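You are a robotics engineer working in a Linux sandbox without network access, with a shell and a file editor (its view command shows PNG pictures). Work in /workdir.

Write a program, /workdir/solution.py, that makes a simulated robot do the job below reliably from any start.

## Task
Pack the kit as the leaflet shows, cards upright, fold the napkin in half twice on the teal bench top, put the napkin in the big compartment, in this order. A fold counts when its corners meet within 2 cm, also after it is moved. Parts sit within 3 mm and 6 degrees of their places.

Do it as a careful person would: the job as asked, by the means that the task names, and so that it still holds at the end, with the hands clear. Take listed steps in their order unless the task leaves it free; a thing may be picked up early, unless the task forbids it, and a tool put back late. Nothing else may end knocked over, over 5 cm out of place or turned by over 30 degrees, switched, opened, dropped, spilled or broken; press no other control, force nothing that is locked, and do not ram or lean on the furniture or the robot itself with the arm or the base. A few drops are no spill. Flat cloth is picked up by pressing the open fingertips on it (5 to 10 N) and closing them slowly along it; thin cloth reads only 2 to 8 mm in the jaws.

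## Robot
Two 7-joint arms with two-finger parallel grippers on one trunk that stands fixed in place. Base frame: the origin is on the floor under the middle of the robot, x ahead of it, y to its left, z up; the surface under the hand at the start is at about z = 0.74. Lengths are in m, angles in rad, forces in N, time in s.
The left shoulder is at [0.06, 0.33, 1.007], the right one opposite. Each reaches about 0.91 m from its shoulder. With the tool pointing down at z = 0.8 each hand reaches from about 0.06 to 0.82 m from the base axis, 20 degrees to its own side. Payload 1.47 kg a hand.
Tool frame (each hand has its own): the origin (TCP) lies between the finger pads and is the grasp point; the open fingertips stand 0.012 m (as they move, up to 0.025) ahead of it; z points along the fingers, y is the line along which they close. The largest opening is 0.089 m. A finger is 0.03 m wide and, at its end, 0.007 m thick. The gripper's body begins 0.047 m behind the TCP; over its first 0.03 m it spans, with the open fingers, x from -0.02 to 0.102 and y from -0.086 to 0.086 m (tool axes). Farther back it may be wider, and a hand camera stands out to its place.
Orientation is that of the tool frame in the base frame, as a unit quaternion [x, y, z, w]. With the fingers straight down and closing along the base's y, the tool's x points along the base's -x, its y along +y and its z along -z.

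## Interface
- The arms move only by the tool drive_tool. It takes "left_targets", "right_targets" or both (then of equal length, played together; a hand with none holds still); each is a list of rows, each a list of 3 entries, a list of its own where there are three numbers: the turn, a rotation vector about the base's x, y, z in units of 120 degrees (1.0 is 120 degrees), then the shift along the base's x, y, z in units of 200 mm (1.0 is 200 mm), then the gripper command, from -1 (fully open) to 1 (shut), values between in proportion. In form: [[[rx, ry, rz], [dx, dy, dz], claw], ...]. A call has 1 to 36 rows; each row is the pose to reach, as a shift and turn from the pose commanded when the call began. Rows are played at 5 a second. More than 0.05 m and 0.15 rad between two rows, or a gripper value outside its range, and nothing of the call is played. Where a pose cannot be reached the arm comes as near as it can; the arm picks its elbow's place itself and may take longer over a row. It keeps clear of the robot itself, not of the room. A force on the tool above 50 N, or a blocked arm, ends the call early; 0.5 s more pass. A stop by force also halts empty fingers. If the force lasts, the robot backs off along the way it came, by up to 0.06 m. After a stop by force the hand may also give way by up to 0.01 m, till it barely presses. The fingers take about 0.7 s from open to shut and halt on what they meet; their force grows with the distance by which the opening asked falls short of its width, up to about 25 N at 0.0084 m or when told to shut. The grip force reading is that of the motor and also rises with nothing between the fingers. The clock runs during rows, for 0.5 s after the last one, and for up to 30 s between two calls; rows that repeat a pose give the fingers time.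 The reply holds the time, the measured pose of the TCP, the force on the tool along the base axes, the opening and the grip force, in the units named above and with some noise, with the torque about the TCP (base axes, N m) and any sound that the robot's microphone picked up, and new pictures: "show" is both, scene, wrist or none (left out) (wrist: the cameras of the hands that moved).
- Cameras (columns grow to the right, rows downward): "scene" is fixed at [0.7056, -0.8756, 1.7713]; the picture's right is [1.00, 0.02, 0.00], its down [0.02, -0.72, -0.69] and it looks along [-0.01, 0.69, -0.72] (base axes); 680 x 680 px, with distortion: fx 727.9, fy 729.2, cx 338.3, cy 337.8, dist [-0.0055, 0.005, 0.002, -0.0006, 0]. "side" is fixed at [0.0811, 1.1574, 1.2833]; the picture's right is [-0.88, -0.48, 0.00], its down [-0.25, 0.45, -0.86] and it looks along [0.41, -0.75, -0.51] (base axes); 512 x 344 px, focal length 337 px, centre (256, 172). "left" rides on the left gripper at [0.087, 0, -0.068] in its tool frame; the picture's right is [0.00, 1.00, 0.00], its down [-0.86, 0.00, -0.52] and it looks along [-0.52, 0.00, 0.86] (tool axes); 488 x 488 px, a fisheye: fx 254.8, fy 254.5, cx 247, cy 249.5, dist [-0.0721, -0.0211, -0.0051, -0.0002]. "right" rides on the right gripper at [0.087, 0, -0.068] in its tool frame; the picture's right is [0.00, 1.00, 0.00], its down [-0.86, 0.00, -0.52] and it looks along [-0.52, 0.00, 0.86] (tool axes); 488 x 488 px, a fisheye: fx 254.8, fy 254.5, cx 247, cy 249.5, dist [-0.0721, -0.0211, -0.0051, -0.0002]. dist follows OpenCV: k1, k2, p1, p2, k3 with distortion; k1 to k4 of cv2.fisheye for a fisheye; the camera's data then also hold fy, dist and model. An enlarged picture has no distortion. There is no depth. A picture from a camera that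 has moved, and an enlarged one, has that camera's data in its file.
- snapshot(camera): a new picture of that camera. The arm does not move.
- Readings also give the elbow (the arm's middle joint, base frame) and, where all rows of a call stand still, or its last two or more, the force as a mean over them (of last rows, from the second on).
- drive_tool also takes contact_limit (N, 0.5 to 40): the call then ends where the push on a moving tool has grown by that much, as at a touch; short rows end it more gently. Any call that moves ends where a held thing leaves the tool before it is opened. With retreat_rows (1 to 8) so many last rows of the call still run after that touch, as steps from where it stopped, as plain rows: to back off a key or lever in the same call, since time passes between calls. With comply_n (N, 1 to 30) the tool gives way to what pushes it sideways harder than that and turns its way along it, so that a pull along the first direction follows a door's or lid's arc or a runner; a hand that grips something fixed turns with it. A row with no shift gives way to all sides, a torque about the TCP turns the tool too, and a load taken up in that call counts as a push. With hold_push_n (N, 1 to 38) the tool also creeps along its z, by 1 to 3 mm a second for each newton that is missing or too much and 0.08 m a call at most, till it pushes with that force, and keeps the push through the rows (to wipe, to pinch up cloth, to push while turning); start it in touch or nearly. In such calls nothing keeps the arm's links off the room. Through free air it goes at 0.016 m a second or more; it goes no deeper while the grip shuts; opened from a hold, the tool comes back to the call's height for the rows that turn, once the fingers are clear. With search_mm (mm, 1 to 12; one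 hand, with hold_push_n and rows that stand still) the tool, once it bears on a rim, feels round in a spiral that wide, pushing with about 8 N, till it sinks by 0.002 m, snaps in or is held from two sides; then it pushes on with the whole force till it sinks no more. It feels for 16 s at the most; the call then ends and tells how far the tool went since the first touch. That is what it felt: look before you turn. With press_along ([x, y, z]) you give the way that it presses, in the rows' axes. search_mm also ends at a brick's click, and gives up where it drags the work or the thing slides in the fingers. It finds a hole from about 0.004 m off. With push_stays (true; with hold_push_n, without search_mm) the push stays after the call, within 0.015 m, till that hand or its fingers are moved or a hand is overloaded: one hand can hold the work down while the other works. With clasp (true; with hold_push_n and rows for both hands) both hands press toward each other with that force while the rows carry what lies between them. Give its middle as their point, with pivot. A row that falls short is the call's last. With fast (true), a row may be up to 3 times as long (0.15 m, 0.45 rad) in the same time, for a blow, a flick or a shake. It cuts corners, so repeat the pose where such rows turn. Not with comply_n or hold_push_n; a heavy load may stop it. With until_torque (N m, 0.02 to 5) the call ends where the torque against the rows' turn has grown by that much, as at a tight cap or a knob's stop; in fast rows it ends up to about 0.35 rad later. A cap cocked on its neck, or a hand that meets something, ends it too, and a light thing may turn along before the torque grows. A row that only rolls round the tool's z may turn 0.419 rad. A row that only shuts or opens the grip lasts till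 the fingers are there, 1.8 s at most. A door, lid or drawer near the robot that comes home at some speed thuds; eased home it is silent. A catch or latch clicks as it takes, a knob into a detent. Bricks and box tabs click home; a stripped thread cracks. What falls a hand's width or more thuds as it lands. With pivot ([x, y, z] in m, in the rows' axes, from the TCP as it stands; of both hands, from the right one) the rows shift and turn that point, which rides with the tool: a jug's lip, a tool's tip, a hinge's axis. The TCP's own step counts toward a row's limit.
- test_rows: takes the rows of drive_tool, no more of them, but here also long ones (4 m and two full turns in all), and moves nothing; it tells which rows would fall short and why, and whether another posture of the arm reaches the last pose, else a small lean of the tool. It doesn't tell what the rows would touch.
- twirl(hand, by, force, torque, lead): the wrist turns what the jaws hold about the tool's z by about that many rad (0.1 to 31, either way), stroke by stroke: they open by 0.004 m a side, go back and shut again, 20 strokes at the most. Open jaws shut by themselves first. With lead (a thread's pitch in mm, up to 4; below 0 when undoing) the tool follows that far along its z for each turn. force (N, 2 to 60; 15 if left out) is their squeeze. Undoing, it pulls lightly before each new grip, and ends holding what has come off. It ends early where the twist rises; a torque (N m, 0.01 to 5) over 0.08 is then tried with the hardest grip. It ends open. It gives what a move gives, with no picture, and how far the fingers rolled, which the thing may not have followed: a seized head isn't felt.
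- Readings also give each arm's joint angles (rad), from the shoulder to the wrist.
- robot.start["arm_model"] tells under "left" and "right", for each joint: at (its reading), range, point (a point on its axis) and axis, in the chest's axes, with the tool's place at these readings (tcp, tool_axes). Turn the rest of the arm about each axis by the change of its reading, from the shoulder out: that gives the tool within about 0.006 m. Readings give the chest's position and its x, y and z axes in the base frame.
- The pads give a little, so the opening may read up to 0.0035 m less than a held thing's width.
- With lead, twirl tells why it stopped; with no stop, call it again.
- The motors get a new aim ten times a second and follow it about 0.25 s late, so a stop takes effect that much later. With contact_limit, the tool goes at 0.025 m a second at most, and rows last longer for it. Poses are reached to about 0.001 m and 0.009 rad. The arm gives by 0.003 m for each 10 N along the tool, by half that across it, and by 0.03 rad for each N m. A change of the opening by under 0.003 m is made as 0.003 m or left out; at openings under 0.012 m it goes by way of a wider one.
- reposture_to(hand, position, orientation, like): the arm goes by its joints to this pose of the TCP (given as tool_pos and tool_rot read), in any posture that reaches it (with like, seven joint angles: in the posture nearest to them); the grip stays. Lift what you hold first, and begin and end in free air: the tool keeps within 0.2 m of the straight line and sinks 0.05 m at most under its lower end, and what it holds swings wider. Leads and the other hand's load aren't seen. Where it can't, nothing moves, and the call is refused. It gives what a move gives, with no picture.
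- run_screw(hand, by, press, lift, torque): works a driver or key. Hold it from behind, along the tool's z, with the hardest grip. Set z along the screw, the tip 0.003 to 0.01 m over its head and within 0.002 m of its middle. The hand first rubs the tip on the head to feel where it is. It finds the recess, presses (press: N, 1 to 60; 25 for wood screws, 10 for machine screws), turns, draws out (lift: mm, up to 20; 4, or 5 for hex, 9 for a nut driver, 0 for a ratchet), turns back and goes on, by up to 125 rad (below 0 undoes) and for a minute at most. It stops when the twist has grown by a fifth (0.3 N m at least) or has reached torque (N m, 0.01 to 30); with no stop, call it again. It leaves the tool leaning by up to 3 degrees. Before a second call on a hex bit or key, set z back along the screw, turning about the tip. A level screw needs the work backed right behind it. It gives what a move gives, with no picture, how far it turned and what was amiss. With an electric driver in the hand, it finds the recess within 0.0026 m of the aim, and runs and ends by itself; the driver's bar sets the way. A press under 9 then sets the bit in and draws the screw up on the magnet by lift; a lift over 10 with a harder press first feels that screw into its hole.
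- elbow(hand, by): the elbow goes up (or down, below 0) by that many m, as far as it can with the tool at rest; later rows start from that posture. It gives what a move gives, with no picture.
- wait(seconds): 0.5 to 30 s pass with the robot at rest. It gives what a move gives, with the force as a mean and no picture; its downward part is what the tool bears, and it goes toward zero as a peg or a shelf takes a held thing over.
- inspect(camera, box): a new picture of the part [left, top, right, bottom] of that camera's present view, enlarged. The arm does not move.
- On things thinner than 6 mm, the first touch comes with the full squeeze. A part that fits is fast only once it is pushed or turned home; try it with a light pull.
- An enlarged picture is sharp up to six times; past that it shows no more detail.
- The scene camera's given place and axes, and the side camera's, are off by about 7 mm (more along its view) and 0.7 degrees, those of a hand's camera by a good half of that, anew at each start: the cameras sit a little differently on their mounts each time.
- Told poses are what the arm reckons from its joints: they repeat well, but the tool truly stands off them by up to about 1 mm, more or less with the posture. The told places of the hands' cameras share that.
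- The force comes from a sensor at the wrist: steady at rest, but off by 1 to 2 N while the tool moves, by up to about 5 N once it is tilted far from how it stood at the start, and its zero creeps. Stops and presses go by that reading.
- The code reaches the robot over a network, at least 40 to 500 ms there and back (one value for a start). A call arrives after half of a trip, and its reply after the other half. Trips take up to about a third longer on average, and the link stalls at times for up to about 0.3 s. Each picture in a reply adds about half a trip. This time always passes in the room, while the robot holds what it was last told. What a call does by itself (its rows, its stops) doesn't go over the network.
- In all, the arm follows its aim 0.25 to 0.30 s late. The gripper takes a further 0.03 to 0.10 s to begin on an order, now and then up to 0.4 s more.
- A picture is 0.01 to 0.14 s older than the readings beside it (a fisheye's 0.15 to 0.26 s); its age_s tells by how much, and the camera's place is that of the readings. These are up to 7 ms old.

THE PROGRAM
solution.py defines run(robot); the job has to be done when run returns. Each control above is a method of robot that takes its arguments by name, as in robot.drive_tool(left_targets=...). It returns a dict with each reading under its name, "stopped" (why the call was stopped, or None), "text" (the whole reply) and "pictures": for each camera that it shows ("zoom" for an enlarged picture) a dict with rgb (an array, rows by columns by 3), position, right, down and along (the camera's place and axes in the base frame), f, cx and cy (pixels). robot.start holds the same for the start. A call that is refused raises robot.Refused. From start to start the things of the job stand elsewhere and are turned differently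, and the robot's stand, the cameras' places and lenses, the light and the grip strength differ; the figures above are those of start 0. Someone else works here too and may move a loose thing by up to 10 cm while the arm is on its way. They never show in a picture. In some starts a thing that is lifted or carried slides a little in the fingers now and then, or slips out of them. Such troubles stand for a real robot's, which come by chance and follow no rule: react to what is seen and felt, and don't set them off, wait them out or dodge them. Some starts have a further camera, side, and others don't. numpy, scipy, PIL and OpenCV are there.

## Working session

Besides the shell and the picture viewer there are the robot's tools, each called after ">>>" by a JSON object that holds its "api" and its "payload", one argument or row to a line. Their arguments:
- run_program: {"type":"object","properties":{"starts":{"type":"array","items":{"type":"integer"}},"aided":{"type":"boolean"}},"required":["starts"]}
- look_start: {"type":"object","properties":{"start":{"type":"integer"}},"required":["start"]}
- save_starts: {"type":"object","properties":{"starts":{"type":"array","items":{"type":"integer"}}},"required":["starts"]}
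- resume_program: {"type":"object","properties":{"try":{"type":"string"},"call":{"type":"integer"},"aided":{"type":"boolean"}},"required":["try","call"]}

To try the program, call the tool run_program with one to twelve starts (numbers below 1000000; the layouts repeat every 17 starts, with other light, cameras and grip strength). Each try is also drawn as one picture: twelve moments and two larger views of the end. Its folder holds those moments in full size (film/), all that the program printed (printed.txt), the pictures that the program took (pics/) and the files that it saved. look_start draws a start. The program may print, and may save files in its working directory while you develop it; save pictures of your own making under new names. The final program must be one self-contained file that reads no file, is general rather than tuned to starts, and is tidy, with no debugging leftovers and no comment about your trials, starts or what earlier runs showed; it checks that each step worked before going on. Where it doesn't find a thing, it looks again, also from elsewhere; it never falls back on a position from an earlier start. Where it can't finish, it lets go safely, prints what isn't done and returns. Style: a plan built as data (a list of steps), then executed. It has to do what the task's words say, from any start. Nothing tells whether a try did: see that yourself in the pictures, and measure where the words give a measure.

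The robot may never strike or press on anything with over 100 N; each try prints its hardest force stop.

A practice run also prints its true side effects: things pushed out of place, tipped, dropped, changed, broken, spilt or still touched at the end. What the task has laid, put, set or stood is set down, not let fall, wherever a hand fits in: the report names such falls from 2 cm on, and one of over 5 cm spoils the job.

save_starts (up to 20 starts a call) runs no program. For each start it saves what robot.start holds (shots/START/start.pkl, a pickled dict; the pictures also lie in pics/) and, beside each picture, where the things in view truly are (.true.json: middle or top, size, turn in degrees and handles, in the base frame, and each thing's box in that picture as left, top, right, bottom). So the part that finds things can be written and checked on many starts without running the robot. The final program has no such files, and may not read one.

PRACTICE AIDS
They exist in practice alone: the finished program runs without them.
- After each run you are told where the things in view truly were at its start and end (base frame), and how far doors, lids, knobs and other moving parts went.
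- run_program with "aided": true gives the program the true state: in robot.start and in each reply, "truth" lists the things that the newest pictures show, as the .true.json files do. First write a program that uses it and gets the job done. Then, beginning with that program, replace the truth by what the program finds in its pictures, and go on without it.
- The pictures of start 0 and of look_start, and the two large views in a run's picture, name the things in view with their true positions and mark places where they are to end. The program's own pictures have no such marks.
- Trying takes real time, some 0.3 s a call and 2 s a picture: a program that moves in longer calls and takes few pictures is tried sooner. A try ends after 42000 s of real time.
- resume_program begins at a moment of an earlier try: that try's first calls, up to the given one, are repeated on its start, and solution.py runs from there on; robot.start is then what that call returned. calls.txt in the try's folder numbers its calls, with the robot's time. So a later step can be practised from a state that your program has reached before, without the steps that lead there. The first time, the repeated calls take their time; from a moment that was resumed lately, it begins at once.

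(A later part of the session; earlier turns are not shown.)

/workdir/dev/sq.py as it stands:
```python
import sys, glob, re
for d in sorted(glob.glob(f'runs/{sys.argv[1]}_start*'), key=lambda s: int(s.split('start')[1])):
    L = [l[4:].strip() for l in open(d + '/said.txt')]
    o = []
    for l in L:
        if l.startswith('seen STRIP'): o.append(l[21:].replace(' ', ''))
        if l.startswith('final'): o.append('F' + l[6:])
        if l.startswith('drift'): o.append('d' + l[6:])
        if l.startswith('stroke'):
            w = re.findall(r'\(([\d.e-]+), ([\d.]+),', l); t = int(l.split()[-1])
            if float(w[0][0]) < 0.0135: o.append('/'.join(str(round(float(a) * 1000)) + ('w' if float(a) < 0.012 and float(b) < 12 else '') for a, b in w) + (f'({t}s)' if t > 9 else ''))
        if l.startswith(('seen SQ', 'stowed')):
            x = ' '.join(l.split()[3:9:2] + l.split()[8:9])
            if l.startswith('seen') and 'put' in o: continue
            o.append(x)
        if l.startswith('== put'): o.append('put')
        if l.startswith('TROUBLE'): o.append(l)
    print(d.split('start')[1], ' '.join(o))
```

```bash
cd /workdir && python3 dev/sq.py 089; python3 dev/sq.py 088; for s in 86 87 82; do echo == $s; grep -E "SQUARE|short|excess" runs/089_start$s/said.txt | cut -c1-110; done; ls runs/089_start86 runs/089_start86/film; cat dev/res.py dev/nx.py dev/mkresume.py
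```

```text
81 2/2 A[-6,0]B[-7,-6] 11/7w F[2.9,-6.1] 6w/8 F[-0.8,0.1] [14,23,21] [-8,-14,-10] 27 0.24 7w [5,16,15] [-4,-9,-5] 19 0.24 put 7/7 [7,16,16] [-3,-10,-6] 19 0.21
82 2/2 A[-6,-1]B[-8,-6] 5/12 F[-1.1,-4.9] [6,7,5] [-4,-13,-10] 15 0.25 put 6/10 [2,-3,-6] [-4,-15,-13] 15 0.21
83 2w/2 A[-3,-2]B[-4,0] 7w/9 F[-0.6,1.3] [10,11,8] [-5,-7,-3] 14 0.24 2 [7,7,4] [-3,-4,0] 8 0.24 put 6/6 [10,10,9] [-3,-5,-4] 11 0.21
84 2/5w A[-6,0]B[-8,-6] 6/8w F[-0.3,-4.9] [8,10,8] [-4,-5,-2] 12 0.25 0 2 [8,10,7] [-2,-4,-1] 11 0.25 put 6/11 [11,10,9] [-5,-5,-3] 12 0.24
85 TROUBLE the tamper slipped out of the fingers 2w/2 A[-5,-1]B[-4,-1] 6w/7 F[-1.3,1.1] [7,7,5] [-5,-12,-9] 14 0.25 put 13/6 [12,12,10] [-4,-10,-9] 16 0.23
86 3w/4w A[-5,-1]B[-7,-6] 11/11 F[0.2,0.1] [11,15,-41] [-8,-2,2] 56 0.26 2 [3,6,-51] [-2,4,8] 57 0.26 put 7/6 [-2,9,-18] [-1,1,-4] 27 0.22
87 2/2 A[-4,0]B[-3,2] 3/3 F[0.7,7.8] [-1,14,11] [2,-10,-8] 19 0.25 7 [-14,10,9] [6,-11,-10] 30 0.25 put 6w/10 [-14,9,-18] [5,-9,-8] 27 0.24
88 2/2 A[-7,0]B[-7,-4] 4/3 F[-3.8,2.6] [18,16,15] [-8,-10,-6] 19 0.25 8 [6,15,15] [1,-9,-5] 18 0.25 put 7/12 [1,9,7] [2,-8,-2] 13 0.23
50 4w/2 A[-7,-2]B[-7,-4] 4/3 F[-0.8,-4.2] [13,13,11] [-7,-8,-6] 15 0.25 2 [5,4,2] [0,-2,2] 5 0.25 put 10/5 [-2,-3,-4] [3,1,3] 6 0.23
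73 4w/2 A[-4,0]B[-3,3] 6/10 F[-2.0,-0.5] [1,0,-2] [2,-3,0] 5 0.23 2 [-14,-15,-18] [7,1,4] 18 0.25 put 8/7 [-16,-16,-17] [4,-5,-2] 17 0.21
75 2w/2 A[-7,0]B[-7,-5] 10/8w F[-2.3,5.0] [13,7,5] [-6,-12,-7] 15 0.25 2 [-3,-9,-11] [1,-5,-1] 11 0.26 put 10/8 [-2,-17,-19] [2,3,6] 20 0.21
76 2/4w A[-6,0]B[-7,-8] 4/3 F[-4.7,-0.3] [7,-4,-5] [-4,8,10] 19 0.26 0 [7,-4,-4] [-4,8,11] 19 0.26 put 11/12 [6,5,4] [-4,9,12] 16 0.23
77 2/3w A[-7,0]B[-6,-3] 11/3 F[-1.0,0.5] [10,10,7] [-5,-5,-1] 12 0.25 0 [6,6,3] [-4,-4,-1] 8 0.26 put 7/6 [7,7,6] [-5,-6,-4] 9 0.22
78 2/2 A[-7,0]B[-7,-4] 4/6 F[-0.8,1.5] [13,14,11] [-7,-16,-12] 21 0.25 2 [4,3,2] [3,-6,-2] 10 0.24 put 8w/5 [-1,-1,-3] [3,-6,-2] 9 0.21
79 2/2 A[-7,0]B[-7,-3] 5/10 F[-1.3,-0.3] [13,15,14] [-4,-13,-10] 20 0.25 0 [14,16,15] [-7,-16,-12] 23 0.26 put 8/8 [8,8,6] [-4,-15,-13] 17 0.22
80 2w/2w A[-4,0]B[-3,1] 13/14 7/11 F[-4.5,3.2] [16,-6,-8] [-8,6,8] 28 0.24 2w [-2,-25,-25] [1,13,16] 30 0.24 put 8/8 [-5,-34,-37] [2,17,20] 42 0.23
== 86
 79 excess [6.1,0.7,-2.0,-1.3]
 90 pinched SQUARE along [5,-182,-182] across [-4,-5,-4] MAX 187 0.32 923
 90 hang SQUARE along [18,24,22] across [-7,1,3] MAX 27 0.08 930
 90 laid SQUARE along [13,16,-40] across [-7,1,-3] MAX 56 0.21 934
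 92 seen SQUARE along [11,15,-41] across [-8,-2,2] MAX 56 0.26 959
 92 short 14.55
 95 seen SQUARE along [3,6,-51] across [-2,4,8] MAX 57 0.26 994
 95 excess [-6.8,0.0,2.8,3.7]
 96 gathered SQUARE along [1,4,-47] across [0,7,3] MAX 51 0.15 1025
 96 pinched SQUARE along [0,7,-44] across [0,5,-1] MAX 52 0.10 1038
 96 leg SQUARE along [-3,-14,-29] across [-1,3,-1] MAX 30 0.06 1044
 96 leg SQUARE along [0,10,-15] across [0,5,-5] MAX 27 0.11 1047
 96 spread SQUARE along [-2,9,-18] across [0,2,-3] MAX 27 0.21 1054
 96 drawn SQUARE along [-2,9,-17] across [0,2,-3] MAX 26 0.21 1057
 98 seen SQUARE along [-2,9,-18] across [-1,1,-4] MAX 27 0.22 1077
100 stowed SQUARE along [-2,9,-18] across [-1,1,-4] MAX 27 0.22 1077
== 87
 77 excess [-3.0,4.8,-4.0,-7.3]
 90 pinched SQUARE along [3,-178,-171] across [2,-7,-3] MAX 181 0.34 762
 90 hang SQUARE along [5,25,24] across [-1,-8,-8] MAX 35 0.08 768
 90 laid SQUARE along [-1,15,12] across [3,-7,-5] MAX 19 0.21 772
 92 seen SQUARE along [-1,14,11] across [2,-10,-8] MAX 19 0.25 792
 92 short 10.83
 95 seen SQUARE along [-14,10,9] across [6,-11,-10] MAX 30 0.25 824
 95 excess [-23.8,-6.0,1.0,2.7]
 96 gathered SQUARE along [-17,13,10] across [3,-8,-6] MAX 32 0.16 856
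 96 pinched SQUARE along [-9,22,19] across [4,-6,-6] MAX 35 0.12 867
 96 leg SQUARE along [-8,-17,-22] across [2,-6,-5] MAX 43 0.05 873
 96 leg SQUARE along [-2,24,-2] across [6,-8,-7] MAX 30 0.12 876
 96 spread SQUARE along [-15,8,-19] across [8,-7,-5] MAX 27 0.21 882
 96 drawn SQUARE along [-16,8,-19] across [7,-7,-6] MAX 28 0.22 885
 98 seen SQUARE along [-14,8,-19] across [5,-10,-7] MAX 27 0.24 903
100 stowed SQUARE along [-14,9,-18] across [5,-9,-8] MAX 27 0.24 903
== 82
 79 excess [-1.0,-5.1,-4.2,-2.9]
 92 pinched SQUARE along [7,-163,-165] across [-2,-2,-1] MAX 172 0.31 757
 92 hang SQUARE along [15,19,18] across [-6,-13,-9] MAX 29 0.07 762
 92 laid SQUARE along [9,11,8] across [-3,-12,-8] MAX 16 0.21 766
 94 seen SQUARE along [6,7,5] across [-4,-13,-10] MAX 15 0.25 790
 94 short 7.31
 94 excess [1.6,-21.6,1.5,-5.7]
 95 gathered SQUARE along [11,11,9] across [-5,-15,-11] MAX 19 0.15 817
 95 pinched SQUARE along [13,12,10] across [-9,-20,-16] MAX 23 0.11 828
 95 leg SQUARE along [2,-8,-12] across [-8,-20,-17] MAX 27 0.06 834
 95 leg SQUARE along [13,11,9] across [-7,-19,-16] MAX 22 0.11 837
 95 spread SQUARE along [3,-3,-5] across [-5,-16,-14] MAX 16 0.20 844
 95 drawn SQUARE along [3,-3,-5] across [-5,-16,-14] MAX 16 0.19 846
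 97 seen SQUARE along [3,-1,-4] across [-4,-15,-14] MAX 15 0.21 864
 99 stowed SQUARE along [2,-3,-6] across [-4,-15,-13] MAX 15 0.21 864
runs/089_start86:
calls.txt
film
film.png
log00.pkl
log01.pkl
log02.pkl
pics
printed.txt
said.txt
solution.py

runs/089_start86/film:
00_0s.png
01_41s.png
02_76s.png
03_130s.png
04_184s.png
05_257s.png
06_357s.png
07_494s.png
08_684s.png
09_802s.png
10_939s.png
11_1089s.png

STARTS0 = {67: {'stopped': None, 'clock': 0.0, 'left_tool_pos': [0.386, 0.0645, 1.0624], 'left_tool_rot': [0.0, 1.0, -0.001, 0.0], 'left_contact_force': [0.0, 0.0, 0.0], 'left_wrist_torque': [0.0, 0.0, 0.0], 'left_gripper_width': 0.0888, 'left_finger_force': 0.1, 'left_joint angles': [0.649, -0.201, 0.03, 1.981, 0.007, 1.36, -2.464], 'left_elbow': [0.053, 0.3331, 1.3049], 'right_tool_pos': [0.4399, -0.2827, 1.0115], 'right_tool_rot': [-0.001, 1.0, 0.0, 0.0], 'right_contact_force': [0.0, 0.0, 0.0], 'right_wrist_torque': [0.0, 0.0, 0.0], 'right_gripper_width': 0.0888, 'right_finger_force': 0.0, 'right_joint angles': [1.196, -0.55, -0.881, 2.217, -0.429, 1.321, -2.637], 'right_elbow': [0.0521, -0.461, 1.274], 'chest position': [0.0002, 0.0001, 1.0069], 'chest axes': [[1.0, 0.0004, 0.0], [-0.0004, 1.0, 0.0], [0.0, 0.0, 1.0]], 'pictures': {'left': {'position': [0.3006, 0.0634, 1.1302], 'right': [-0.0004, 1.0, -0.0007], 'down': [0.8554, 0.0007, 0.5179], 'along': [0.5179, -0.0004, -0.8554], 'f': 254.8, 'cx': 247.0, 'cy': 249.5, 'fy': 254.5, 'dist': [-0.0721, -0.0211, -0.0051, -0.0002], 'model': 'fisheye', 'age_s': 0.226, 'rgb': None}, 'right': {'position': [0.3538, -0.2833, 1.0799], 'right': [-0.0018, 1.0, 0.0014], 'down': [0.8555, 0.0008, 0.5178], 'along': [0.5178, 0.0022, -0.8555], 'f': 254.8, 'cx': 247.0, 'cy': 249.5, 'fy': 254.5, 'dist': [-0.0721, -0.0211, -0.0051, -0.0002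], 'model': 'fisheye', 'age_s': 0.219, 'rgb': None}}, 'arm_model': {'left': {'at': [0.64996, -0.20019, 0.03002, 1.9813, 0.00698, 1.35891, -2.46406], 'range': [[-3.05433, 3.05433], [-2.02458, 2.05949], [-3.05433, 3.05433], [-0.05236, 3.15905], [-3.05433, 3.05433], [-1.65806, 3.10669], [-3.05433, 3.05433]], 'point': [[0.06, 0.33, 0.0], [0.06, 0.33, 0.0], [0.0136, 0.3653, 0.2871], [0.0536, 0.3329, 0.2976], [0.3267, 0.1122, 0.3019], [0.3267, 0.1122, 0.3019], [0.386, 0.0644, 0.205]], 'axis': [[0.0, 0.0, -1.0], [0.6052, 0.7961, 0.0], [0.1584, -0.1204, -0.98], [0.6283, 0.7779, 0.006], [-0.7616, 0.6135, 0.2088], [0.6272, 0.7789, -0.0008], [-0.0007, 0.0016, 1.0]], 'slides': [False, False, False, False, False, False, False], 'tcp': [0.3861, 0.0642, 0.0552], 'tool_axes': [[-1.0, 0.0005, -0.0007], [0.0005, 1.0, -0.0016], [0.0007, -0.0016, -1.0]]}, 'right': {'at': [1.19485, -0.55048, -0.88069, 2.21587, -0.42918, 1.32121, -2.63667], 'range': [[-3.05433, 3.05433], [-2.02458, 2.05949], [-3.05433, 3.05433], [-0.05236, 3.15905], [-3.05433, 3.05433], [-1.65806, 3.10669], [-3.05433, 3.05433]], 'point': [[0.06, -0.33, 0.0], [0.06, -0.33, 0.0], [0.0037, -0.4726, 0.2497], [0.0518, -0.4609, 0.2672], [0.373, -0.3199, 0.2511], [0.373, -0.3199, 0.2511], [0.4396, -0.2831, 0.1542]], 'axis': [[0.0, 0.0, 1.0], [-0.9302, 0.3671, 0.0], [-0.192, -0.4865, 0.8523], [-0.3508, 0.8451, 0.4034], [0.8478, 0.4696, -0.2464], [-0.4845, 0.8748, 0.0001], [0.0005, 0.0004, -1.0]], 'slides': [False, False, False, False, False, False, False], 'tcp': [0.4397, -0.283, 0.0044], 'tool_axes': [[-1.0, -0.0008, -0.0005], [-0.0008, 1.0, 0.0004], [0.0005, 0.0004, -1.0]]}}}, 68: {'stopped': None, 'clock': 0.0, 'left_tool_pos': [0.4198, 0.1952, 1.032], 'left_tool_rot': [-0.001, 1.0, 0.001, -0.001], 'left_contact_force': [0.0, 0.0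, 0.0], 'left_wrist_torque': [0.0, 0.0, 0.0], 'left_gripper_width': 0.0889, 'left_finger_force': 0.0, 'left_joint angles': [0.674, -0.33, -0.271, 2.175, -0.091, 1.29, -2.7], 'left_elbow': [0.032, 0.37, 1.301], 'right_tool_pos': [0.4724, -0.64, 1.0292], 'right_tool_rot': [0.0, 1.0, 0.001, 0.0], 'right_contact_force': [0.0, 0.0, 0.0], 'right_wrist_torque': [0.0, 0.0, 0.0], 'right_gripper_width': 0.0889, 'right_finger_force': 0.1, 'right_joint angles': [-0.162, 0.145, -0.524, 1.707, 0.075, 1.309, 2.442], 'right_elbow': [0.1419, -0.3701, 1.2899], 'chest position': [-0.0001, -0.0002, 1.007], 'chest axes': [[1.0, 0.0004, 0.0], [-0.0004, 1.0, 0.0], [0.0, 0.0, 1.0]], 'pictures': {'left': {'position': [0.3345, 0.194, 1.0999], 'right': [-0.0016, 1.0, 0.0005], 'down': [0.8565, 0.0012, 0.5163], 'along': [0.5163, 0.0013, -0.8565], 'f': 254.8, 'cx': 247.0, 'cy': 249.5, 'fy': 254.5, 'dist': [-0.0721, -0.0211, -0.0051, -0.0002], 'model': 'fisheye', 'age_s': 0.203, 'rgb': None}, 'right': {'position': [0.3863, -0.6404, 1.0978], 'right': [0.0, 1.0, 0.0001], 'down': [0.8555, -0.0001, 0.5177], 'along': [0.5177, -0.0, -0.8555], 'f': 254.8, 'cx': 247.0, 'cy': 249.5, 'fy': 254.5, 'dist': [-0.0721, -0.0211, -0.0051, -0.0002], 'model': 'fisheye', 'age_s': 0.227, 'rgb': None}}, 'arm_model': {'left': {'at': [0.673, -0.33022, -0.27122, 2.17433, -0.09093, 1.28945, -2.69933], 'range': [[-3.05433, 3.05433], [-2.02458, 2.05949], [-3.05433, 3.05433], [-0.05236, 3.15905], [-3.05433, 3.05433], [-1.65806, 3.10669], [-3.05433, 3.05433]], 'point': [[0.06, 0.33, 0.0], [0.06, 0.33, 0.0], [-0.0143, 0.3892, 0.2772], [0.0319, 0.3704, 0.2936], [0.3517, 0.2271, 0.2719], [0.3517, 0.2271, 0.2719], [0.4203, 0.1948, 0.1747]], 'axis': [[0.0, 0.0, -1.0], [0.6234, 0.7819, 0.0], [0.2536, -0.2022, -0.946], [0.4024, 0.9113, -0.0869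], [-0.8681, 0.41, 0.2797], [0.4271, 0.9042, 0.0002], [0.0018, -0.0011, 1.0]], 'slides': [False, False, False, False, False, False, False], 'tcp': [0.42, 0.1949, 0.0249], 'tool_axes': [[-1.0, -0.0009, 0.0018], [-0.0009, 1.0, 0.0011], [-0.0018, 0.0011, -1.0]]}, 'right': {'at': [-0.16162, 0.14539, -0.52342, 1.70763, 0.07575, 1.30917, 2.44241], 'range': [[-3.05433, 3.05433], [-2.02458, 2.05949], [-3.05433, 3.05433], [-0.05236, 3.15905], [-3.05433, 3.05433], [-1.65806, 3.10669], [-3.05433, 3.05433]], 'point': [[0.06, -0.33, 0.0], [0.06, -0.33, 0.0], [0.1019, -0.3368, 0.2899], [0.1421, -0.37, 0.2833], [0.4141, -0.5916, 0.2692], [0.4141, -0.5916, 0.2692], [0.4722, -0.6404, 0.1721]], 'axis': [[0.0, 0.0, 1.0], [0.1609, 0.987, 0.0], [0.143, -0.0233, 0.9895], [0.6276, 0.7752, -0.0724], [0.7387, -0.6222, -0.2593], [0.6444, 0.7647, 0.0007], [0.0, 0.0009, -1.0]], 'slides': [False, False, False, False, False, False, False], 'tcp': [0.4722, -0.6403, 0.0223], 'tool_axes': [[-1.0, 0.001, 0.0], [0.001, 1.0, 0.0009], [0.0, 0.0009, -1.0]]}}}, 73: {'stopped': None, 'clock': 0.0, 'left_tool_pos': [0.4333, 0.1626, 1.0471], 'left_tool_rot': [0.0, 1.0, 0.001, -0.001], 'left_contact_force': [0.0, 0.0, 0.0], 'left_wrist_torque': [0.0, 0.0, 0.0], 'left_gripper_width': 0.0888, 'left_finger_force': 0.1, 'left_joint angles': [0.696, -0.243, -0.243, 2.058, -0.061, 1.323, -2.665], 'left_elbow': [0.0522, 0.3531, 1.3039], 'right_tool_pos': [0.3451, -0.6116, 1.074], 'right_tool_rot': [0.0, 1.0, 0.0, 0.0], 'right_contact_force': [0.0, 0.0, 0.0], 'right_wrist_torque': [0.0, 0.0, 0.0], 'right_gripper_width': 0.0888, 'right_finger_force': 0.1, 'right_joint angles': [-0.941, -0.269, 0.138, 2.011, 0.037, 1.398, 2.328], 'right_elbow': [0.0501, -0.3029, 1.3031], 'chest position': [0.0001, -0.0003, 1.0069], 'chest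 axes': [[1.0, 0.0004, 0.0], [-0.0004, 1.0, 0.0], [0.0, 0.0, 1.0]], 'pictures': {'left': {'position': [0.3478, 0.1612, 1.115], 'right': [0.0001, 1.0, 0.0033], 'down': [0.8566, -0.0018, 0.5161], 'along': [0.5161, 0.0028, -0.8565], 'f': 254.8, 'cx': 247.0, 'cy': 249.5, 'fy': 254.5, 'dist': [-0.0721, -0.0211, -0.0051, -0.0002], 'model': 'fisheye', 'age_s': 0.175, 'rgb': None}, 'right': {'position': [0.2591, -0.6117, 1.1425], 'right': [-0.0005, 1.0, 0.0004], 'down': [0.8555, 0.0002, 0.5177], 'along': [0.5177, 0.0006, -0.8555], 'f': 254.8, 'cx': 247.0, 'cy': 249.5, 'fy': 254.5, 'dist': [-0.0721, -0.0211, -0.0051, -0.0002], 'model': 'fisheye', 'age_s': 0.194, 'rgb': None}}, 'arm_model': {'left': {'at': [0.69674, -0.24347, -0.24278, 2.05739, -0.06126, 1.32331, -2.66582], 'range': [[-3.05433, 3.05433], [-2.02458, 2.05949], [-3.05433, 3.05433], [-0.05236, 3.15905], [-3.05433, 3.05433], [-1.65806, 3.10669], [-3.05433, 3.05433]], 'point': [[0.06, 0.33, 0.0], [0.06, 0.33, 0.0], [0.0058, 0.3753, 0.2844], [0.0519, 0.3533, 0.2966], [0.366, 0.1966, 0.287], [0.366, 0.1966, 0.287], [0.4334, 0.162, 0.1898]], 'axis': [[0.0, 0.0, -1.0], [0.6418, 0.7669, 0.0], [0.1849, -0.1547, -0.9705], [0.444, 0.8941, -0.0579], [-0.8614, 0.4438, 0.2471], [0.4583, 0.8888, 0.0014], [0.0013, -0.0023, 1.0]], 'slides': [False, False, False, False, False, False, False], 'tcp': [0.4332, 0.1624, 0.04], 'tool_axes': [[-1.0, 0.0004, 0.0013], [0.0004, 1.0, 0.0023], [-0.0013, 0.0023, -1.0]]}, 'right': {'at': [-0.94021, -0.26878, 0.13806, 2.00975, 0.037, 1.39731, 2.32809], 'range': [[-3.05433, 3.05433], [-2.02458, 2.05949], [-3.05433, 3.05433], [-0.05236, 3.15905], [-3.05433, 3.05433], [-1.65806, 3.10669], [-3.05433, 3.05433]], 'point': [[0.06, -0.33, 0.0], [0.06, -0.33, 0.0], [0.0141, -0.2672, 0.2825], [0.0495, -0.3034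, 0.2963], [0.2926, -0.5563, 0.3138], [0.2926, -0.5563, 0.3138], [0.3448, -0.6116, 0.2168]], 'axis': [[0.0, 0.0, 1.0], [0.8077, 0.5896, 0.0], [-0.1565, 0.2144, 0.9641], [0.7218, 0.6911, -0.0365], [0.6768, -0.7159, -0.1717], [0.7267, 0.687, -0.0001], [0.0005, -0.0007, -1.0]], 'slides': [False, False, False, False, False, False, False], 'tcp': [0.3449, -0.6117, 0.067], 'tool_axes': [[-1.0, 0.0, -0.0005], [0.0, 1.0, -0.0007], [0.0005, -0.0007, -1.0]]}}}, 74: {'stopped': None, 'clock': 0.0, 'left_tool_pos': [0.4237, 0.1854, 1.0458], 'left_tool_rot': [0.001, 1.0, 0.0, 0.0], 'left_contact_force': [0.0, 0.0, 0.0], 'left_wrist_torque': [0.0, 0.0, 0.0], 'left_gripper_width': 0.0887, 'left_finger_force': 0.2, 'left_joint angles': [0.681, -0.309, -0.26, 2.117, -0.08, 1.323, -2.691], 'left_elbow': [0.037, 0.366, 1.3022], 'right_tool_pos': [0.3508, -0.6053, 1.07], 'right_tool_rot': [-0.001, 1.0, 0.0, 0.0], 'right_contact_force': [0.0, 0.0, 0.0], 'right_wrist_torque': [0.0, 0.0, 0.0], 'right_gripper_width': 0.0887, 'right_finger_force': 0.1, 'right_joint angles': [-0.923, -0.269, 0.143, 2.021, 0.038, 1.388, 2.347], 'right_elbow': [0.049, -0.303, 1.3029], 'chest position': [0.0001, -0.0002, 1.0072], 'chest axes': [[1.0, 0.0004, 0.0], [-0.0004, 1.0, 0.0], [0.0, 0.0, 1.0]], 'pictures': {'left': {'position': [0.3386, 0.1845, 1.1138], 'right': [0.0019, 1.0, -0.0011], 'down': [0.8565, -0.0011, 0.5161], 'along': [0.5161, -0.0019, -0.8565], 'f': 254.8, 'cx': 247.0, 'cy': 249.5, 'fy': 254.5, 'dist': [-0.0721, -0.0211, -0.0051, -0.0002], 'model': 'fisheye', 'age_s': 0.241, 'rgb': None}, 'right': {'position': [0.2649, -0.6057, 1.1384], 'right': [-0.0011, 1.0, -0.0008], 'down': [0.857, 0.0014, 0.5153], 'along': [0.5153, -0.0001, -0.857], 'f': 254.8, 'cx': 247.0, 'cy': 249.5, 'fy': 254.5, 'dist':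 [-0.0721, -0.0211, -0.0051, -0.0002], 'model': 'fisheye', 'age_s': 0.222, 'rgb': None}}, 'arm_model': {'left': {'at': [0.68085, -0.30823, -0.2604, 2.11761, -0.08116, 1.32313, -2.69182], 'range': [[-3.05433, 3.05433], [-2.02458, 2.05949], [-3.05433, 3.05433], [-0.05236, 3.15905], [-3.05433, 3.05433], [-1.65806, 3.10669], [-3.05433, 3.05433]], 'point': [[0.06, 0.33, 0.0], [0.06, 0.33, 0.0], [-0.0091, 0.386, 0.2792], [0.037, 0.366, 0.2946], [0.3555, 0.2183, 0.2856], [0.3555, 0.2183, 0.2856], [0.4239, 0.1852, 0.1886]], 'axis': [[0.0, 0.0, -1.0], [0.6295, 0.777, 0.0], [0.2358, -0.191, -0.9529], [0.4176, 0.9053, -0.0781], [-0.8722, 0.4235, 0.2449], [0.4369, 0.8995, 0.0005], [-0.0004, -0.0003, 1.0]], 'slides': [False, False, False, False, False, False, False], 'tcp': [0.4239, 0.1852, 0.0388], 'tool_axes': [[-1.0, 0.0024, -0.0004], [0.0024, 1.0, 0.0003], [0.0004, 0.0003, -1.0]]}, 'right': {'at': [-0.9238, -0.26896, 0.14242, 2.02144, 0.03822, 1.38736, 2.34747], 'range': [[-3.05433, 3.05433], [-2.02458, 2.05949], [-3.05433, 3.05433], [-0.05236, 3.15905], [-3.05433, 3.05433], [-1.65806, 3.10669], [-3.05433, 3.05433]], 'point': [[0.06, -0.33, 0.0], [0.06, -0.33, 0.0], [0.0131, -0.2679, 0.2825], [0.0492, -0.3034, 0.2963], [0.2974, -0.5514, 0.3097], [0.2974, -0.5514, 0.3097], [0.3507, -0.6055, 0.2126]], 'axis': [[0.0, 0.0, 1.0], [0.7979, 0.6028, 0.0], [-0.1602, 0.212, 0.964], [0.7073, 0.7059, -0.0377], [0.6895, -0.7007, -0.1831], [0.7128, 0.7014, -0.0002], [-0.0006, 0.0004, -1.0]], 'slides': [False, False, False, False, False, False, False], 'tcp': [0.3506, -0.6055, 0.0628], 'tool_axes': [[-1.0, -0.0007, 0.0006], [-0.0007, 1.0, 0.0004], [-0.0006, 0.0004, -1.0]]}}}}
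FIXES = {67: ([[2.711, -1.823, -2.469, 4.07, -1.47, -7.459], [-4.973, 2.666, 4.137, 1.382, 3.673, -0.901]], [0.6203, -0.1338, 0.74], -0.0645), 68: ([[1.936, -0.967, 2.023, -0.261, -3.063, 4.439], [4.542, -1.245, 6.493, 4.284, -3.745, 2.074]], [0.6455, 0.0623, 0.74], 0.0137), 73: ([[-2.53, 0.491, -0.432, -4.589, -3.997, -5.024], [2.881, 1.229, -0.356, 0.996, 0.052, 1.837]], [0.5734, -0.0384, 0.74], 0.0993), 74: ([[2.735, 0.237, -2.064, 11.988, 4.935, 5.743], [-0.142, 2.597, -8.79, 7.147, 2.829, -2.798]], [0.5818, -0.0584, 0.74], 0.0355)}
def resumed(robot):
    now = dict(robot.start); robot.start = STARTS0[RS]; rig = Rig(robot); rig.note(now); packer = Packer(rig)
    fixes, box, yaw = FIXES[RS]; packer.box = upright(box, yaw)
    for h, fix in zip(rig.hands, fixes):
        h.fix = np.array(fix) / 1000; h.lens.rgb = np.zeros((488, 488, 3), np.uint8); h.claw = claw_for(h.width) if h.width > 0.012 else 1.0
    return rig, packer

def run(robot):
    rig, packer = resumed(robot); folder = Folder(rig, packer); folder.size = 0.318
    try:
        view = rig.left.look(); folder.cloth = find_cloth(view); peek(folder, 'seen', view)
        for step in STEPS:
            say('==', step, round(rig.reading['clock']))
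            try: carry_out(getattr(folder, step), ())
            except (Trouble, robot.Refused) as e: say('TROUBLE', e); break
    finally:
        dump(); print('\n'.join(s[4:] for s in SAID if 'lies' not in s[:10] and 'ends' not in s[:11] and 'stroke' not in s[:12] and 'UNWIND' not in s))
# writes dev/res.py: what a resumed dev run needs from the start reply (arm model, camera data), and the calibration of that try
import sys, pickle, numpy as np, glob, re
def plain(x):
    if isinstance(x, dict): return {k: plain(v) for k, v in x.items() if k not in ('rgb', 'text')}
    return x.tolist() if isinstance(x, np.ndarray) else x
S, F = {}, {}
for run in sys.argv[1:]:
    n = int(run.split('start')[1]); s = plain(pickle.load(open(f'/workdir/shots/{n}/start.pkl', 'rb')))
    s['pictures'] = {k: dict(s['pictures'][k], rgb=None) for k in ('left', 'right')}; S[n] = s
    line = [l for l in open(f'/workdir/runs/{run}/said.txt') if ' fix [' in l][-1].split('fix ')[1]
    F[n] = eval(re.sub(r'\] (?=[\[\-\d])', '], ', line))
open('/workdir/dev/res.py', 'w').write(f'''
STARTS0 = {S!r}
FIXES = {F!r}
def resumed(robot):
    now = dict(robot.start); robot.start = STARTS0[RS]; rig = Rig(robot); rig.note(now); packer = Packer(rig)
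    fixes, box, yaw = FIXES[RS]; packer.box = upright(box, yaw)
    for h, fix in zip(rig.hands, fixes):
        h.fix = np.array(fix) / 1000; h.lens.rgb = np.zeros((488, 488, 3), np.uint8); h.claw = claw_for(h.width) if h.width > 0.012 else 1.0
    return rig, packer
''')
```

View /workdir/runs/089_start86/film.png

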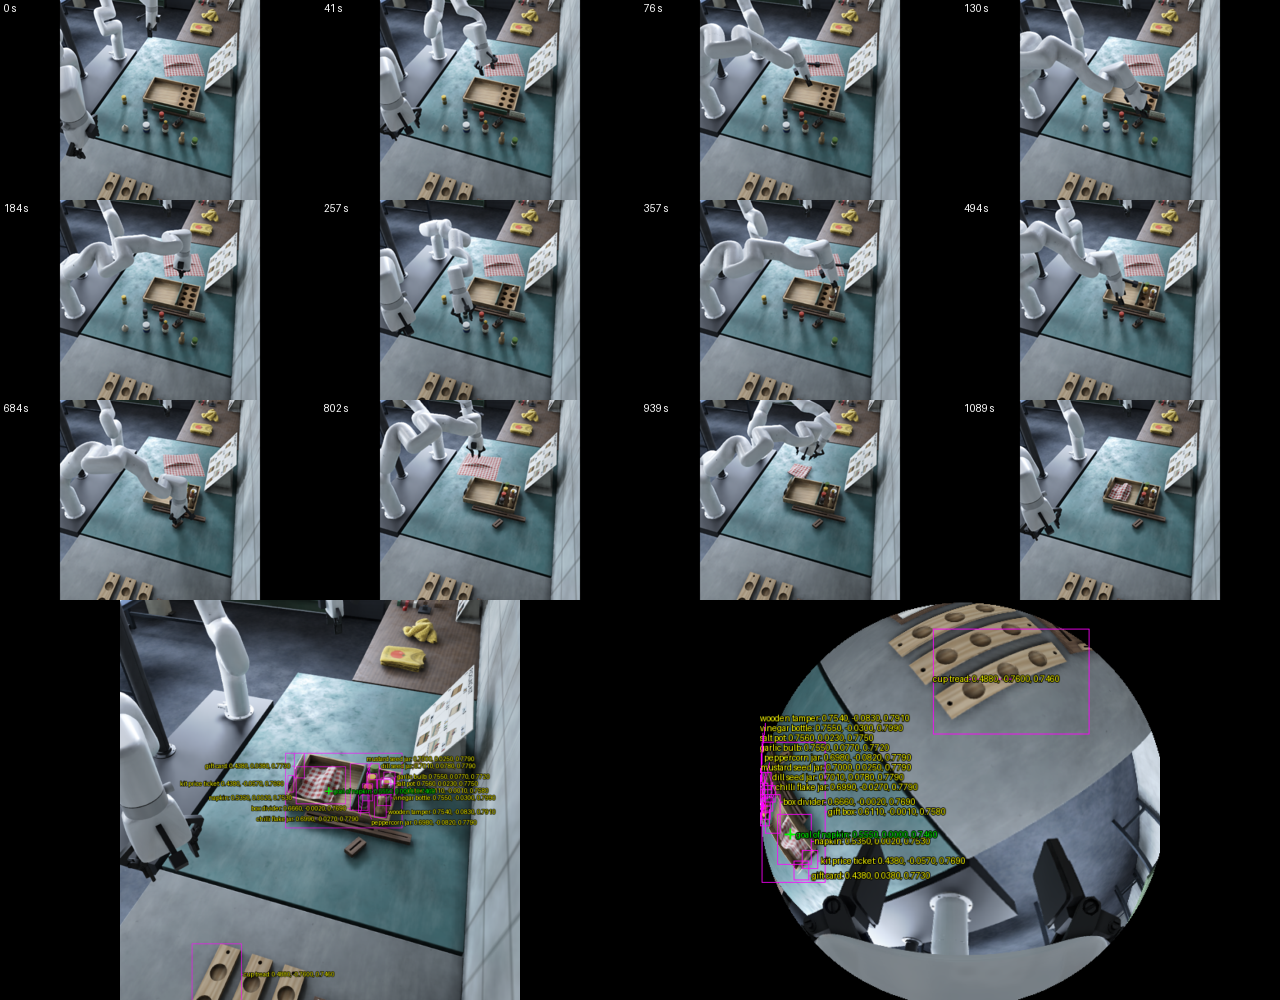

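```bash
cd /workdir && sed -n '/^class Linkage/,$p' dev/p0_base.py; cat dev/ed.py; grep -n "def tips_at" -A8 dev/p0_base.py; grep -n "def tool" -A6 dev/p0_base.py
```

```text
class Linkage:
    """The joints of one arm, to tell which poses it reaches and in which posture."""

    def __init__(self, model, chest):
        self.zero = np.array(model['at'])
        self.limits = np.array(model['range'])
        self.points = chest(model['point'])
        self.axes = unit(np.array(model['axis'])) @ chest.R.T
        self.tcp = chest @ Pose(model['tcp'], np.array(model['tool_axes']).T)
        self.shoulder = self.points[0]

    def forward(self, joints):
        """The tool's pose, and the points and axes of the joints."""
        R, p, points, axes = np.eye(3), np.zeros(3), [], []
        for point, axis, angle in zip(self.points, self.axes, joints - self.zero):
            points.append(R @ point + p)
            axes.append(R @ axis)
            R = R @ turn(axis * angle)
            p = points[-1] - R @ point
        return Pose(p, R) @ self.tcp, np.array(points), np.array(axes)

    def spare(self, pose):
        """How much reach is left at this pose, with the wrist on the shoulder's side."""
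        way = self.shoulder - pose([0, 0, -0.247])
        along = way @ pose.R[:, 2]
        return 0.649 - np.hypot(along, norm(way - along * pose.R[:, 2]) - 0.076)

    def azimuth(self, point):
        return bearing(np.asarray(point) - self.shoulder)

    def eased(self, pose, spare=0.015):
        """The pose, leaning about the fingertips away from the shoulder as far as the reach needs."""
        tips, leaning = pose([0, 0, 0.023]), pose
        axis = heading(self.azimuth(pose.p) - np.pi / 2)
        for angle in np.arange(0.01, 0.9, 0.01):
            if self.spare(leaning) >= spare:
                break
            leaning = Pose(tips, turn(angle * axis)) @ (pose + -tips)
        return leaning

    def swing(self, pose):
        """How far the hand is turned from pointing its camera away from the shoulder."""
        return wrap(pose.yaw - self.azimuth(pose.p))

    def posture(self, pose):
        """Joint angles for the pose with the elbow up and the wrist unflipped, or None."""
        start = self.azimuth(pose.p)
        joints = np.array([start * self.axes[0, 2], 0.2, 0, 1.6, 0, 1.2, -self.swing(pose)])
        weights = np.array([1, 1, 0.6, 1, 0.6, 1, 1.5])
        for step in range(70):
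            now, points, axes = self.forward(joints)
            error = np.concatenate([pose.p - now.p, 0.3 * turn_of(pose.R @ now.R.T)])
            if step > 35 and norm(error) < 1e-4:
                inside = (joints > self.limits[:, 0] + 0.12) & (joints < self.limits[:, 1] - 0.12)
                return joints if inside.all() else None
            J = np.vstack([np.cross(axes, now.p - points).T, 0.3 * axes.T]) * weights
            inverse = J.T @ np.linalg.inv(J @ J.T + 2e-4 * np.eye(6))
            wish = -0.3 * joints * [0, 0, 1, 0, 1, 0, 0] * (step < 35)
            change = weights * (inverse @ (error - J @ wish) + wish)
            joints = joints + change * min(1, 0.3 / (abs(change).max() + 1e-9))
        return None
def sub(f, a, b):
    f = '/workdir/dev/' + f; s = open(f).read(); assert s.count(a) == 1, (f, a, s.count(a)); open(f, 'w').write(s.replace(a, b))
def cut(f, a, z, b):
    """replace from a up to (not including) z"""
    f = '/workdir/dev/' + f; s = open(f).read(); assert s.count(a) == 1, (f, a, s.count(a)); i = s.index(a); j = s.index(z, i + 1) if z else len(s); open(f, 'w').write(s[:i] + b + s[j:])
101:def tool(p, yaw, tilt=0.0):
102-    """A tool pose: the camera stands out toward yaw, and the fingers lean that way by tilt."""
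103-    return Pose(p, turn([0, 0, yaw]) @ turn([0, -tilt, 0]) @ np.diag([1.0, -1.0, -1.0]))
104-
105-
106-def viewpoint(target, yaw, tilt, distance):
107-    """The tool pose whose camera looks straight at the target."""
```

```bash
cd /workdir && grep -n "def tighten" -A22 runs/088_start50/solution.py | cut -c1-170; grep -v "^$" dev/ex1.py | cut -c1-220 | head -50; for s in 81 83 84 87 88; do echo == $s; sed -n '/== tighten/,/== put/p' runs/089_start$s/said.txt | grep -E "stroke|pinch|short|SQ" | cut -c1-120; done; for s in 50 76 77 79; do echo == $s; sed -n '/== tighten/,/== put/p' runs/088_start$s/said.txt | grep -E "stroke|pinch|short|SQ" | cut -c1-120; done
```

```text
1624:    def tighten(self):
1625-        """Draws the top layer toward the hems by a small pleat, till the outer bend lies close round the inner one."""
1626-        hand = self.rig.left
1627-        corner = Pose(self.cloth.corners(0)[3], self.cloth.facing(0).R)
1628-        self.touch_down({hand: (corner([0.052, -0.026, 0]), corner.yaw + np.pi / 2, 0.0)}, 0.026, 3)
1629-        gather([hand], 0.026, 0, 5)
1630-        pulled = hand.pose + corner.R @ [-0.017, -0.005, 0]
1631-        hand.move(hand.pose + 0.004 * UP, pulled + 0.004 * UP, pulled + -0.003 * UP, pace=0.005, hold=1)
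1632-        hand.grip(0.028)
1633-        hand.move(hand.pose + 0.04 * UP)
1634-        self.see(self.cloth.frame.p, 0.28)
1635-        self.confirm(0, (0.5, 0.5))
1636-
1637-    def stow(self):
1638-        """Lifts the napkin by a tall pleat, stands that in the box, and draws it out flat by the hems."""
1639-        rig, box, way = self.rig, self.packer.box, self.cloth.facing(0).R[:, 0]
1640-        shares = 1 - (TAIL + WIDE / 2) / self.cloth.sides(np.pi / 2)[1, ::-1, None]
1641-        self.touch_down(self.spots_across(*self.cloth.line(np.pi / 2, shares, 0.02)), WIDE, 4)
1642-        way = -pair_frame(rig).R[:, 1]
1643-        poses = {hand: hand.pose + ((0.078 - WIDE) / 2 * way + (fingertip(0.078) - fingertip(WIDE)) * UP) for hand in rig.hands}
1644-        gather(rig.hands, WIDE, 0.018, 12, way)
1645-        peek(rig, 'gathered', way)
1646-        rig.move({hand: [hand.pose + 0.015 * UP] for hand in poses})
def trims(self):
    rig, hand = self.rig, self.rig.left
    f = self.cloth.facing(0); yaw = f.yaw + np.pi / 2
    last = [f.inv()(C(rig))]
    ints = lambda v: str((np.array(v) * 1000).round().astype(int).tolist()).replace(' ', '')
    def report(tag, shot=False):
        if shot: TAG[0] = 'p'; hand.look(f(corners([-.1, -.1, 0], [.1, .1, 0]))); TAG[0] = ''
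        if not has(rig): hand.look()
        c = f.inv()(C(rig)); d = (c - last[0])[[1, 2, 3, 0]]; last[0] = c
        say(tag, 'al', ints(-d[:, 0]), 'ac', ints(d[:, 1]), 'MAX', round(max(norm(a - b) for a in c for b in c) * 1000))
    def at(x, y, z, w=0.0): return tips_at(f(last[0][1] * [1, 1, 0] + np.array([x, y, z]) * MM), yaw, 0, w)
    def wipe(x, y, z, dx, dy):
        hand.move(at(x, y, 25), at(x, y, z), hold=1)
        hand.move(at(x + dx, y + dy, z), pace=0.005, hold=2); fz = hand.read('contact_force')[2]
        hand.move(hand.pose + 0.02 * UP)
        report(f'wipe {x} {y} z{z} by {dx} {dy} f{fz:.1f}')
    def nip(x, y, w, force, lift, dx, dy):
        hand.grip(w); hand.move(at(x, y, 25, w), at(x, y, 6, w))
        both, rig.hands = rig.hands, [hand]
        gather(rig, w, 0, force); report('nipped', True)
        hand.move(hand.pose + (lift - 6) * MM * UP, hold=2); report('lifted', True)
        hand.move(hand.pose + f.R @ [dx * MM, dy * MM, 0], pace=0.005, hold=2); report('shifted')
        hand.move(hand.pose + -(lift - 3) * MM * UP, hold=1)
        hand.grip(w); hand.move(hand.pose + 0.03 * UP, hold=2); report('released', True)
        rig.hands = both
    hand.grip(0); hand.go(at(50, -149, 60)); report('start', True)
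    for z in (9, 7, 5.5, 4): wipe(50, -149, z, -12, 0)
    for z in (7, 5.5, 4): wipe(25, -135, z, 0, -10)
    report('', True)
    for z in (9, 7, 5): wipe(145, -22, z, -15, 0)
    for z in (4, 3, 2): wipe(45, -30, z, -10, 0)
    report('', True)
    nip(40, -140, 0.034, 6, 15, 10, 10)
    nip(40, -25, 0.026, 5, 10, -10, -5)
Folder.trims = trims
== 81
 97 short 18.81
 98  stroke None [(0.007, 6.0, 5.5)] 4
 98 pinch [('left', 0.0027, 28.0)]
 98  stroke None [(0.0293, 0.0, 2.3)] 4
100 seen SQUARE along [5,16,15] across [-4,-9,-5] MAX 19 0.24 759
== 83
 92 short 9.41
 93  stroke None [(0.0019, 27.7, 5.8)] 4
 93 pinch [('left', 0.0019, 28.0)]
 93  stroke None [(0.0293, 0.0, 2.8)] 4
 95 seen SQUARE along [7,7,4] across [-3,-4,0] MAX 8 0.24 844
== 84
 87 short 9.56
 88  stroke None [(0.0004, 28.1, 5.5)] 4
 88 pinch [('left', 0.0004, 27.1)]
 88  stroke None [(0.0019, 27.4, 7.2)] 4
 88 pinch [('left', 0.0019, 28.0)]
 88  stroke None [(0.0296, 0.1, 2.5)] 4
 90 seen SQUARE along [8,10,7] across [-2,-4,-1] MAX 11 0.25 758
== 87
 92 short 10.83
 93  stroke None [(0.0073, 13.8, 6.3)] 4
 93 pinch [('left', 0.0025, 28.0)]
 93  stroke None [(0.0295, 0.1, 2.5)] 4
 95 seen SQUARE along [-14,10,9] across [6,-11,-10] MAX 30 0.25 824
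== 88
 91 short 15.54
 92  stroke None [(0.0079, 14.4, 5.9)] 4
 92 pinch [('left', 0.0025, 28.2)]
 92  stroke None [(0.0299, 0.0, 3.3)] 4
 94 seen SQUARE along [6,15,15] across [1,-9,-5] MAX 18 0.25 815
== 50
 32  stroke None [(0.0019, 26.5, 4.3)] 4
 32 pinch [('left', 0.0019, 27.2)]
 34 seen SQUARE along [5,4,2] across [0,-2,2] MAX 5 0.25 277
== 76
 32  stroke None [(0.0, 18.4, 4.9)] 4
 32 pinch [('left', 0.0, 18.6)]
 34 seen SQUARE along [7,-4,-4] across [-4,8,11] MAX 19 0.26 268
== 77
 35  stroke None [(0.0, 22.9, 4.6)] 4
 35 pinch [('left', 0.0, 22.5)]
 37 seen SQUARE along [6,6,3] across [-4,-4,-1] MAX 8 0.26 286
== 79
 34  stroke None [(0.0, 22.6, 5.4)] 4
 34 pinch [('left', 0.0, 22.8)]
 36 seen SQUARE along [14,16,15] across [-7,-16,-12] MAX 23 0.26 299
```

```bash
cd /workdir && sed -n 1,25p dev/tplan.py | cut -c1-200; cat dev/lib.py | cut -c1-200; ls shots | tr '\n' ' '; grep -n "def tips_at" -A6 dev/p*.py; grep -n "def fingertip" -A4 dev/p*.py
```

```text
import sys; sys.path.insert(0,'/workdir/dev')
from lib import *
class Fake:
    def __init__(s, n): s.start = pickle.load(open(f'/workdir/shots/{n}/start.pkl', 'rb'))
def scene(n, upto):
    rig = Rig(Fake(n)); pk = Packer(rig); T = truth(n); pk.box = tbox(T)
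    for k, p in enumerate(pk.parts.values()):
        t = T[TN[p.name]]; p.pose = upright([*t['centre'][:2], BENCH + p.rest], rad(t['yaw']))
        if p.rest and hasattr(pk, 'note_racks'): pass
    if hasattr(pk, 'find_parts'): pk.racks = [p.pose(p.rack) for p in pk.parts.values() if p.rest]
    for p in list(pk.parts.values())[:upto]: p.packed = True
    pk.place_box(pk.box); return rig, pk
def desc(s):
    if s is None: return '-'
    j = s.hand.arm.posture(s.tool); R = s.tool.R
    return f'{s.hand.name[0]} w{s.width*1000:.0f} sw{np.degrees(s.hand.arm.swing(s.tool)):.0f} t{np.degrees(np.arcsin(R[2,0])):.0f} r{np.degrees(np.arcsin(R[2,1])):.0f} j{np.degrees(j[2:]).round().ast
if __name__ == '__main__':
    for n, k, xy in ((4, 7, (0.876, -0.207)), (3, 3, (0.5, -0.36))):
        rig, pk = scene(n, k); part = list(pk.parts.values())[k]; room = pk.room(part)
        for where, base in (('far', upright([*xy, BENCH])), ('bay', pk.box @ Pose(BAY))):
            for yaw in range(0, 360, 45):
                start = base @ upright(0 * UP, rad(yaw)) @ part.fallen; t0 = time.time()
                a, b, c = choose(rig.hands, part, start, pk.box @ Pose(BAY), room)
                o = f'{n} {where} cap{(yaw + 90) % 360} {c:.0f} {desc(a)} | {desc(b)} {time.time() - t0:.0f}s'
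                if c > 25:
import sys, glob, pickle, time, json
sys.path.insert(0, '/workdir/dev')
from show import *
for _f in sorted(glob.glob('/workdir/dev/p[0-9]_*.py')): exec(compile(open(_f).read(), _f, 'exec'))
np.set_printoptions(precision=2, suppress=True, linewidth=170)
def mkview(l, fix=None):
    R = l['told'][1]
    v = View(dict(rgb=l['rgb'], position=l['told'][0], right=R[:, 0], down=R[:, 1], along=R[:, 2], f=l['f'][0], fy=l['f'][1], cx=l['c'][0] + .5, cy=l['c'][1] + .5, model=l['model'], dist=l['k']), None
    v.eye = v.told.nudged(l['fix'] if fix is None else fix); v.l = l
    return v
def truth(start, cam='scene'):
    T = {}
    for f in glob.glob(f'/workdir/shots/{start % 17}/pics/*.true.json'):
        T.update({t['name']: t for t in json.load(open(f))['things']})
    return T
def tbox(T): return upright([*T['gift box']['centre'][:2], BENCH], rad(T['gift box']['yaw'] + 90))
def draw(view, rows, eye, mask=None, reach=0.001, k=2):
    im = cv2.resize(view.rgb, None, fx=k, fy=k, interpolation=cv2.INTER_CUBIC)
    mask = np.zeros(view.rgb.shape[:2], np.uint8) if mask is None else mask
    m = cv2.resize(mask, None, fx=k, fy=k); im[(m > 0) & (cv2.erode(m, np.ones((3, 3))) == 0)] = (0, 255, 255)
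    P, px, n, w, sc = trace(view, rows, eye, mask, reach)
    for p in view.project(P, eye): cv2.circle(im, tuple(np.round((p + .5) * k - .5).astype(int)), 2, (0, 255, 0), -1)
    for p in px[w > 0.2]: cv2.circle(im, tuple(np.round((p + .5) * k - .5).astype(int)), 1, (255, 0, 0), -1)
    return im
TN={'divider':'box divider','garlic bulb':'garlic bulb','salt pot':'salt pot','vinegar bottle':'vinegar bottle','tamper':'wooden tamper','dill jar':'dill seed jar','mustard jar':'mustard seed jar','ch
0 1 10 11 12 13 14 15 16 2 3 34 36 38 39 4 41 44 45 47 5 52 54 6 67 68 7 73 74 8 9 dev/p2_edges.py:36:def tips_at(point, yaw, tilt, width):
dev/p2_edges.py-37-    """The tool pose that has the fingertips just on this point."""
dev/p2_edges.py-38-    pose = tool(point, yaw, tilt)
dev/p2_edges.py-39-    return pose + (0.015 * abs(np.sin(tilt)) * UP - fingertip(width) * pose.R[:, 2])
dev/p2_edges.py-40-
dev/p2_edges.py-41-
dev/p2_edges.py-42-def cover(view, lumps, mask=None):
dev/p2_edges.py:31:def fingertip(width):
dev/p2_edges.py-32-    """How far the fingertips stand ahead of the TCP."""
dev/p2_edges.py-33-    return np.sqrt(0.055 ** 2 - (width / 2 - 0.01) ** 2) - 0.031
dev/p2_edges.py-34-
dev/p2_edges.py-35-
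```

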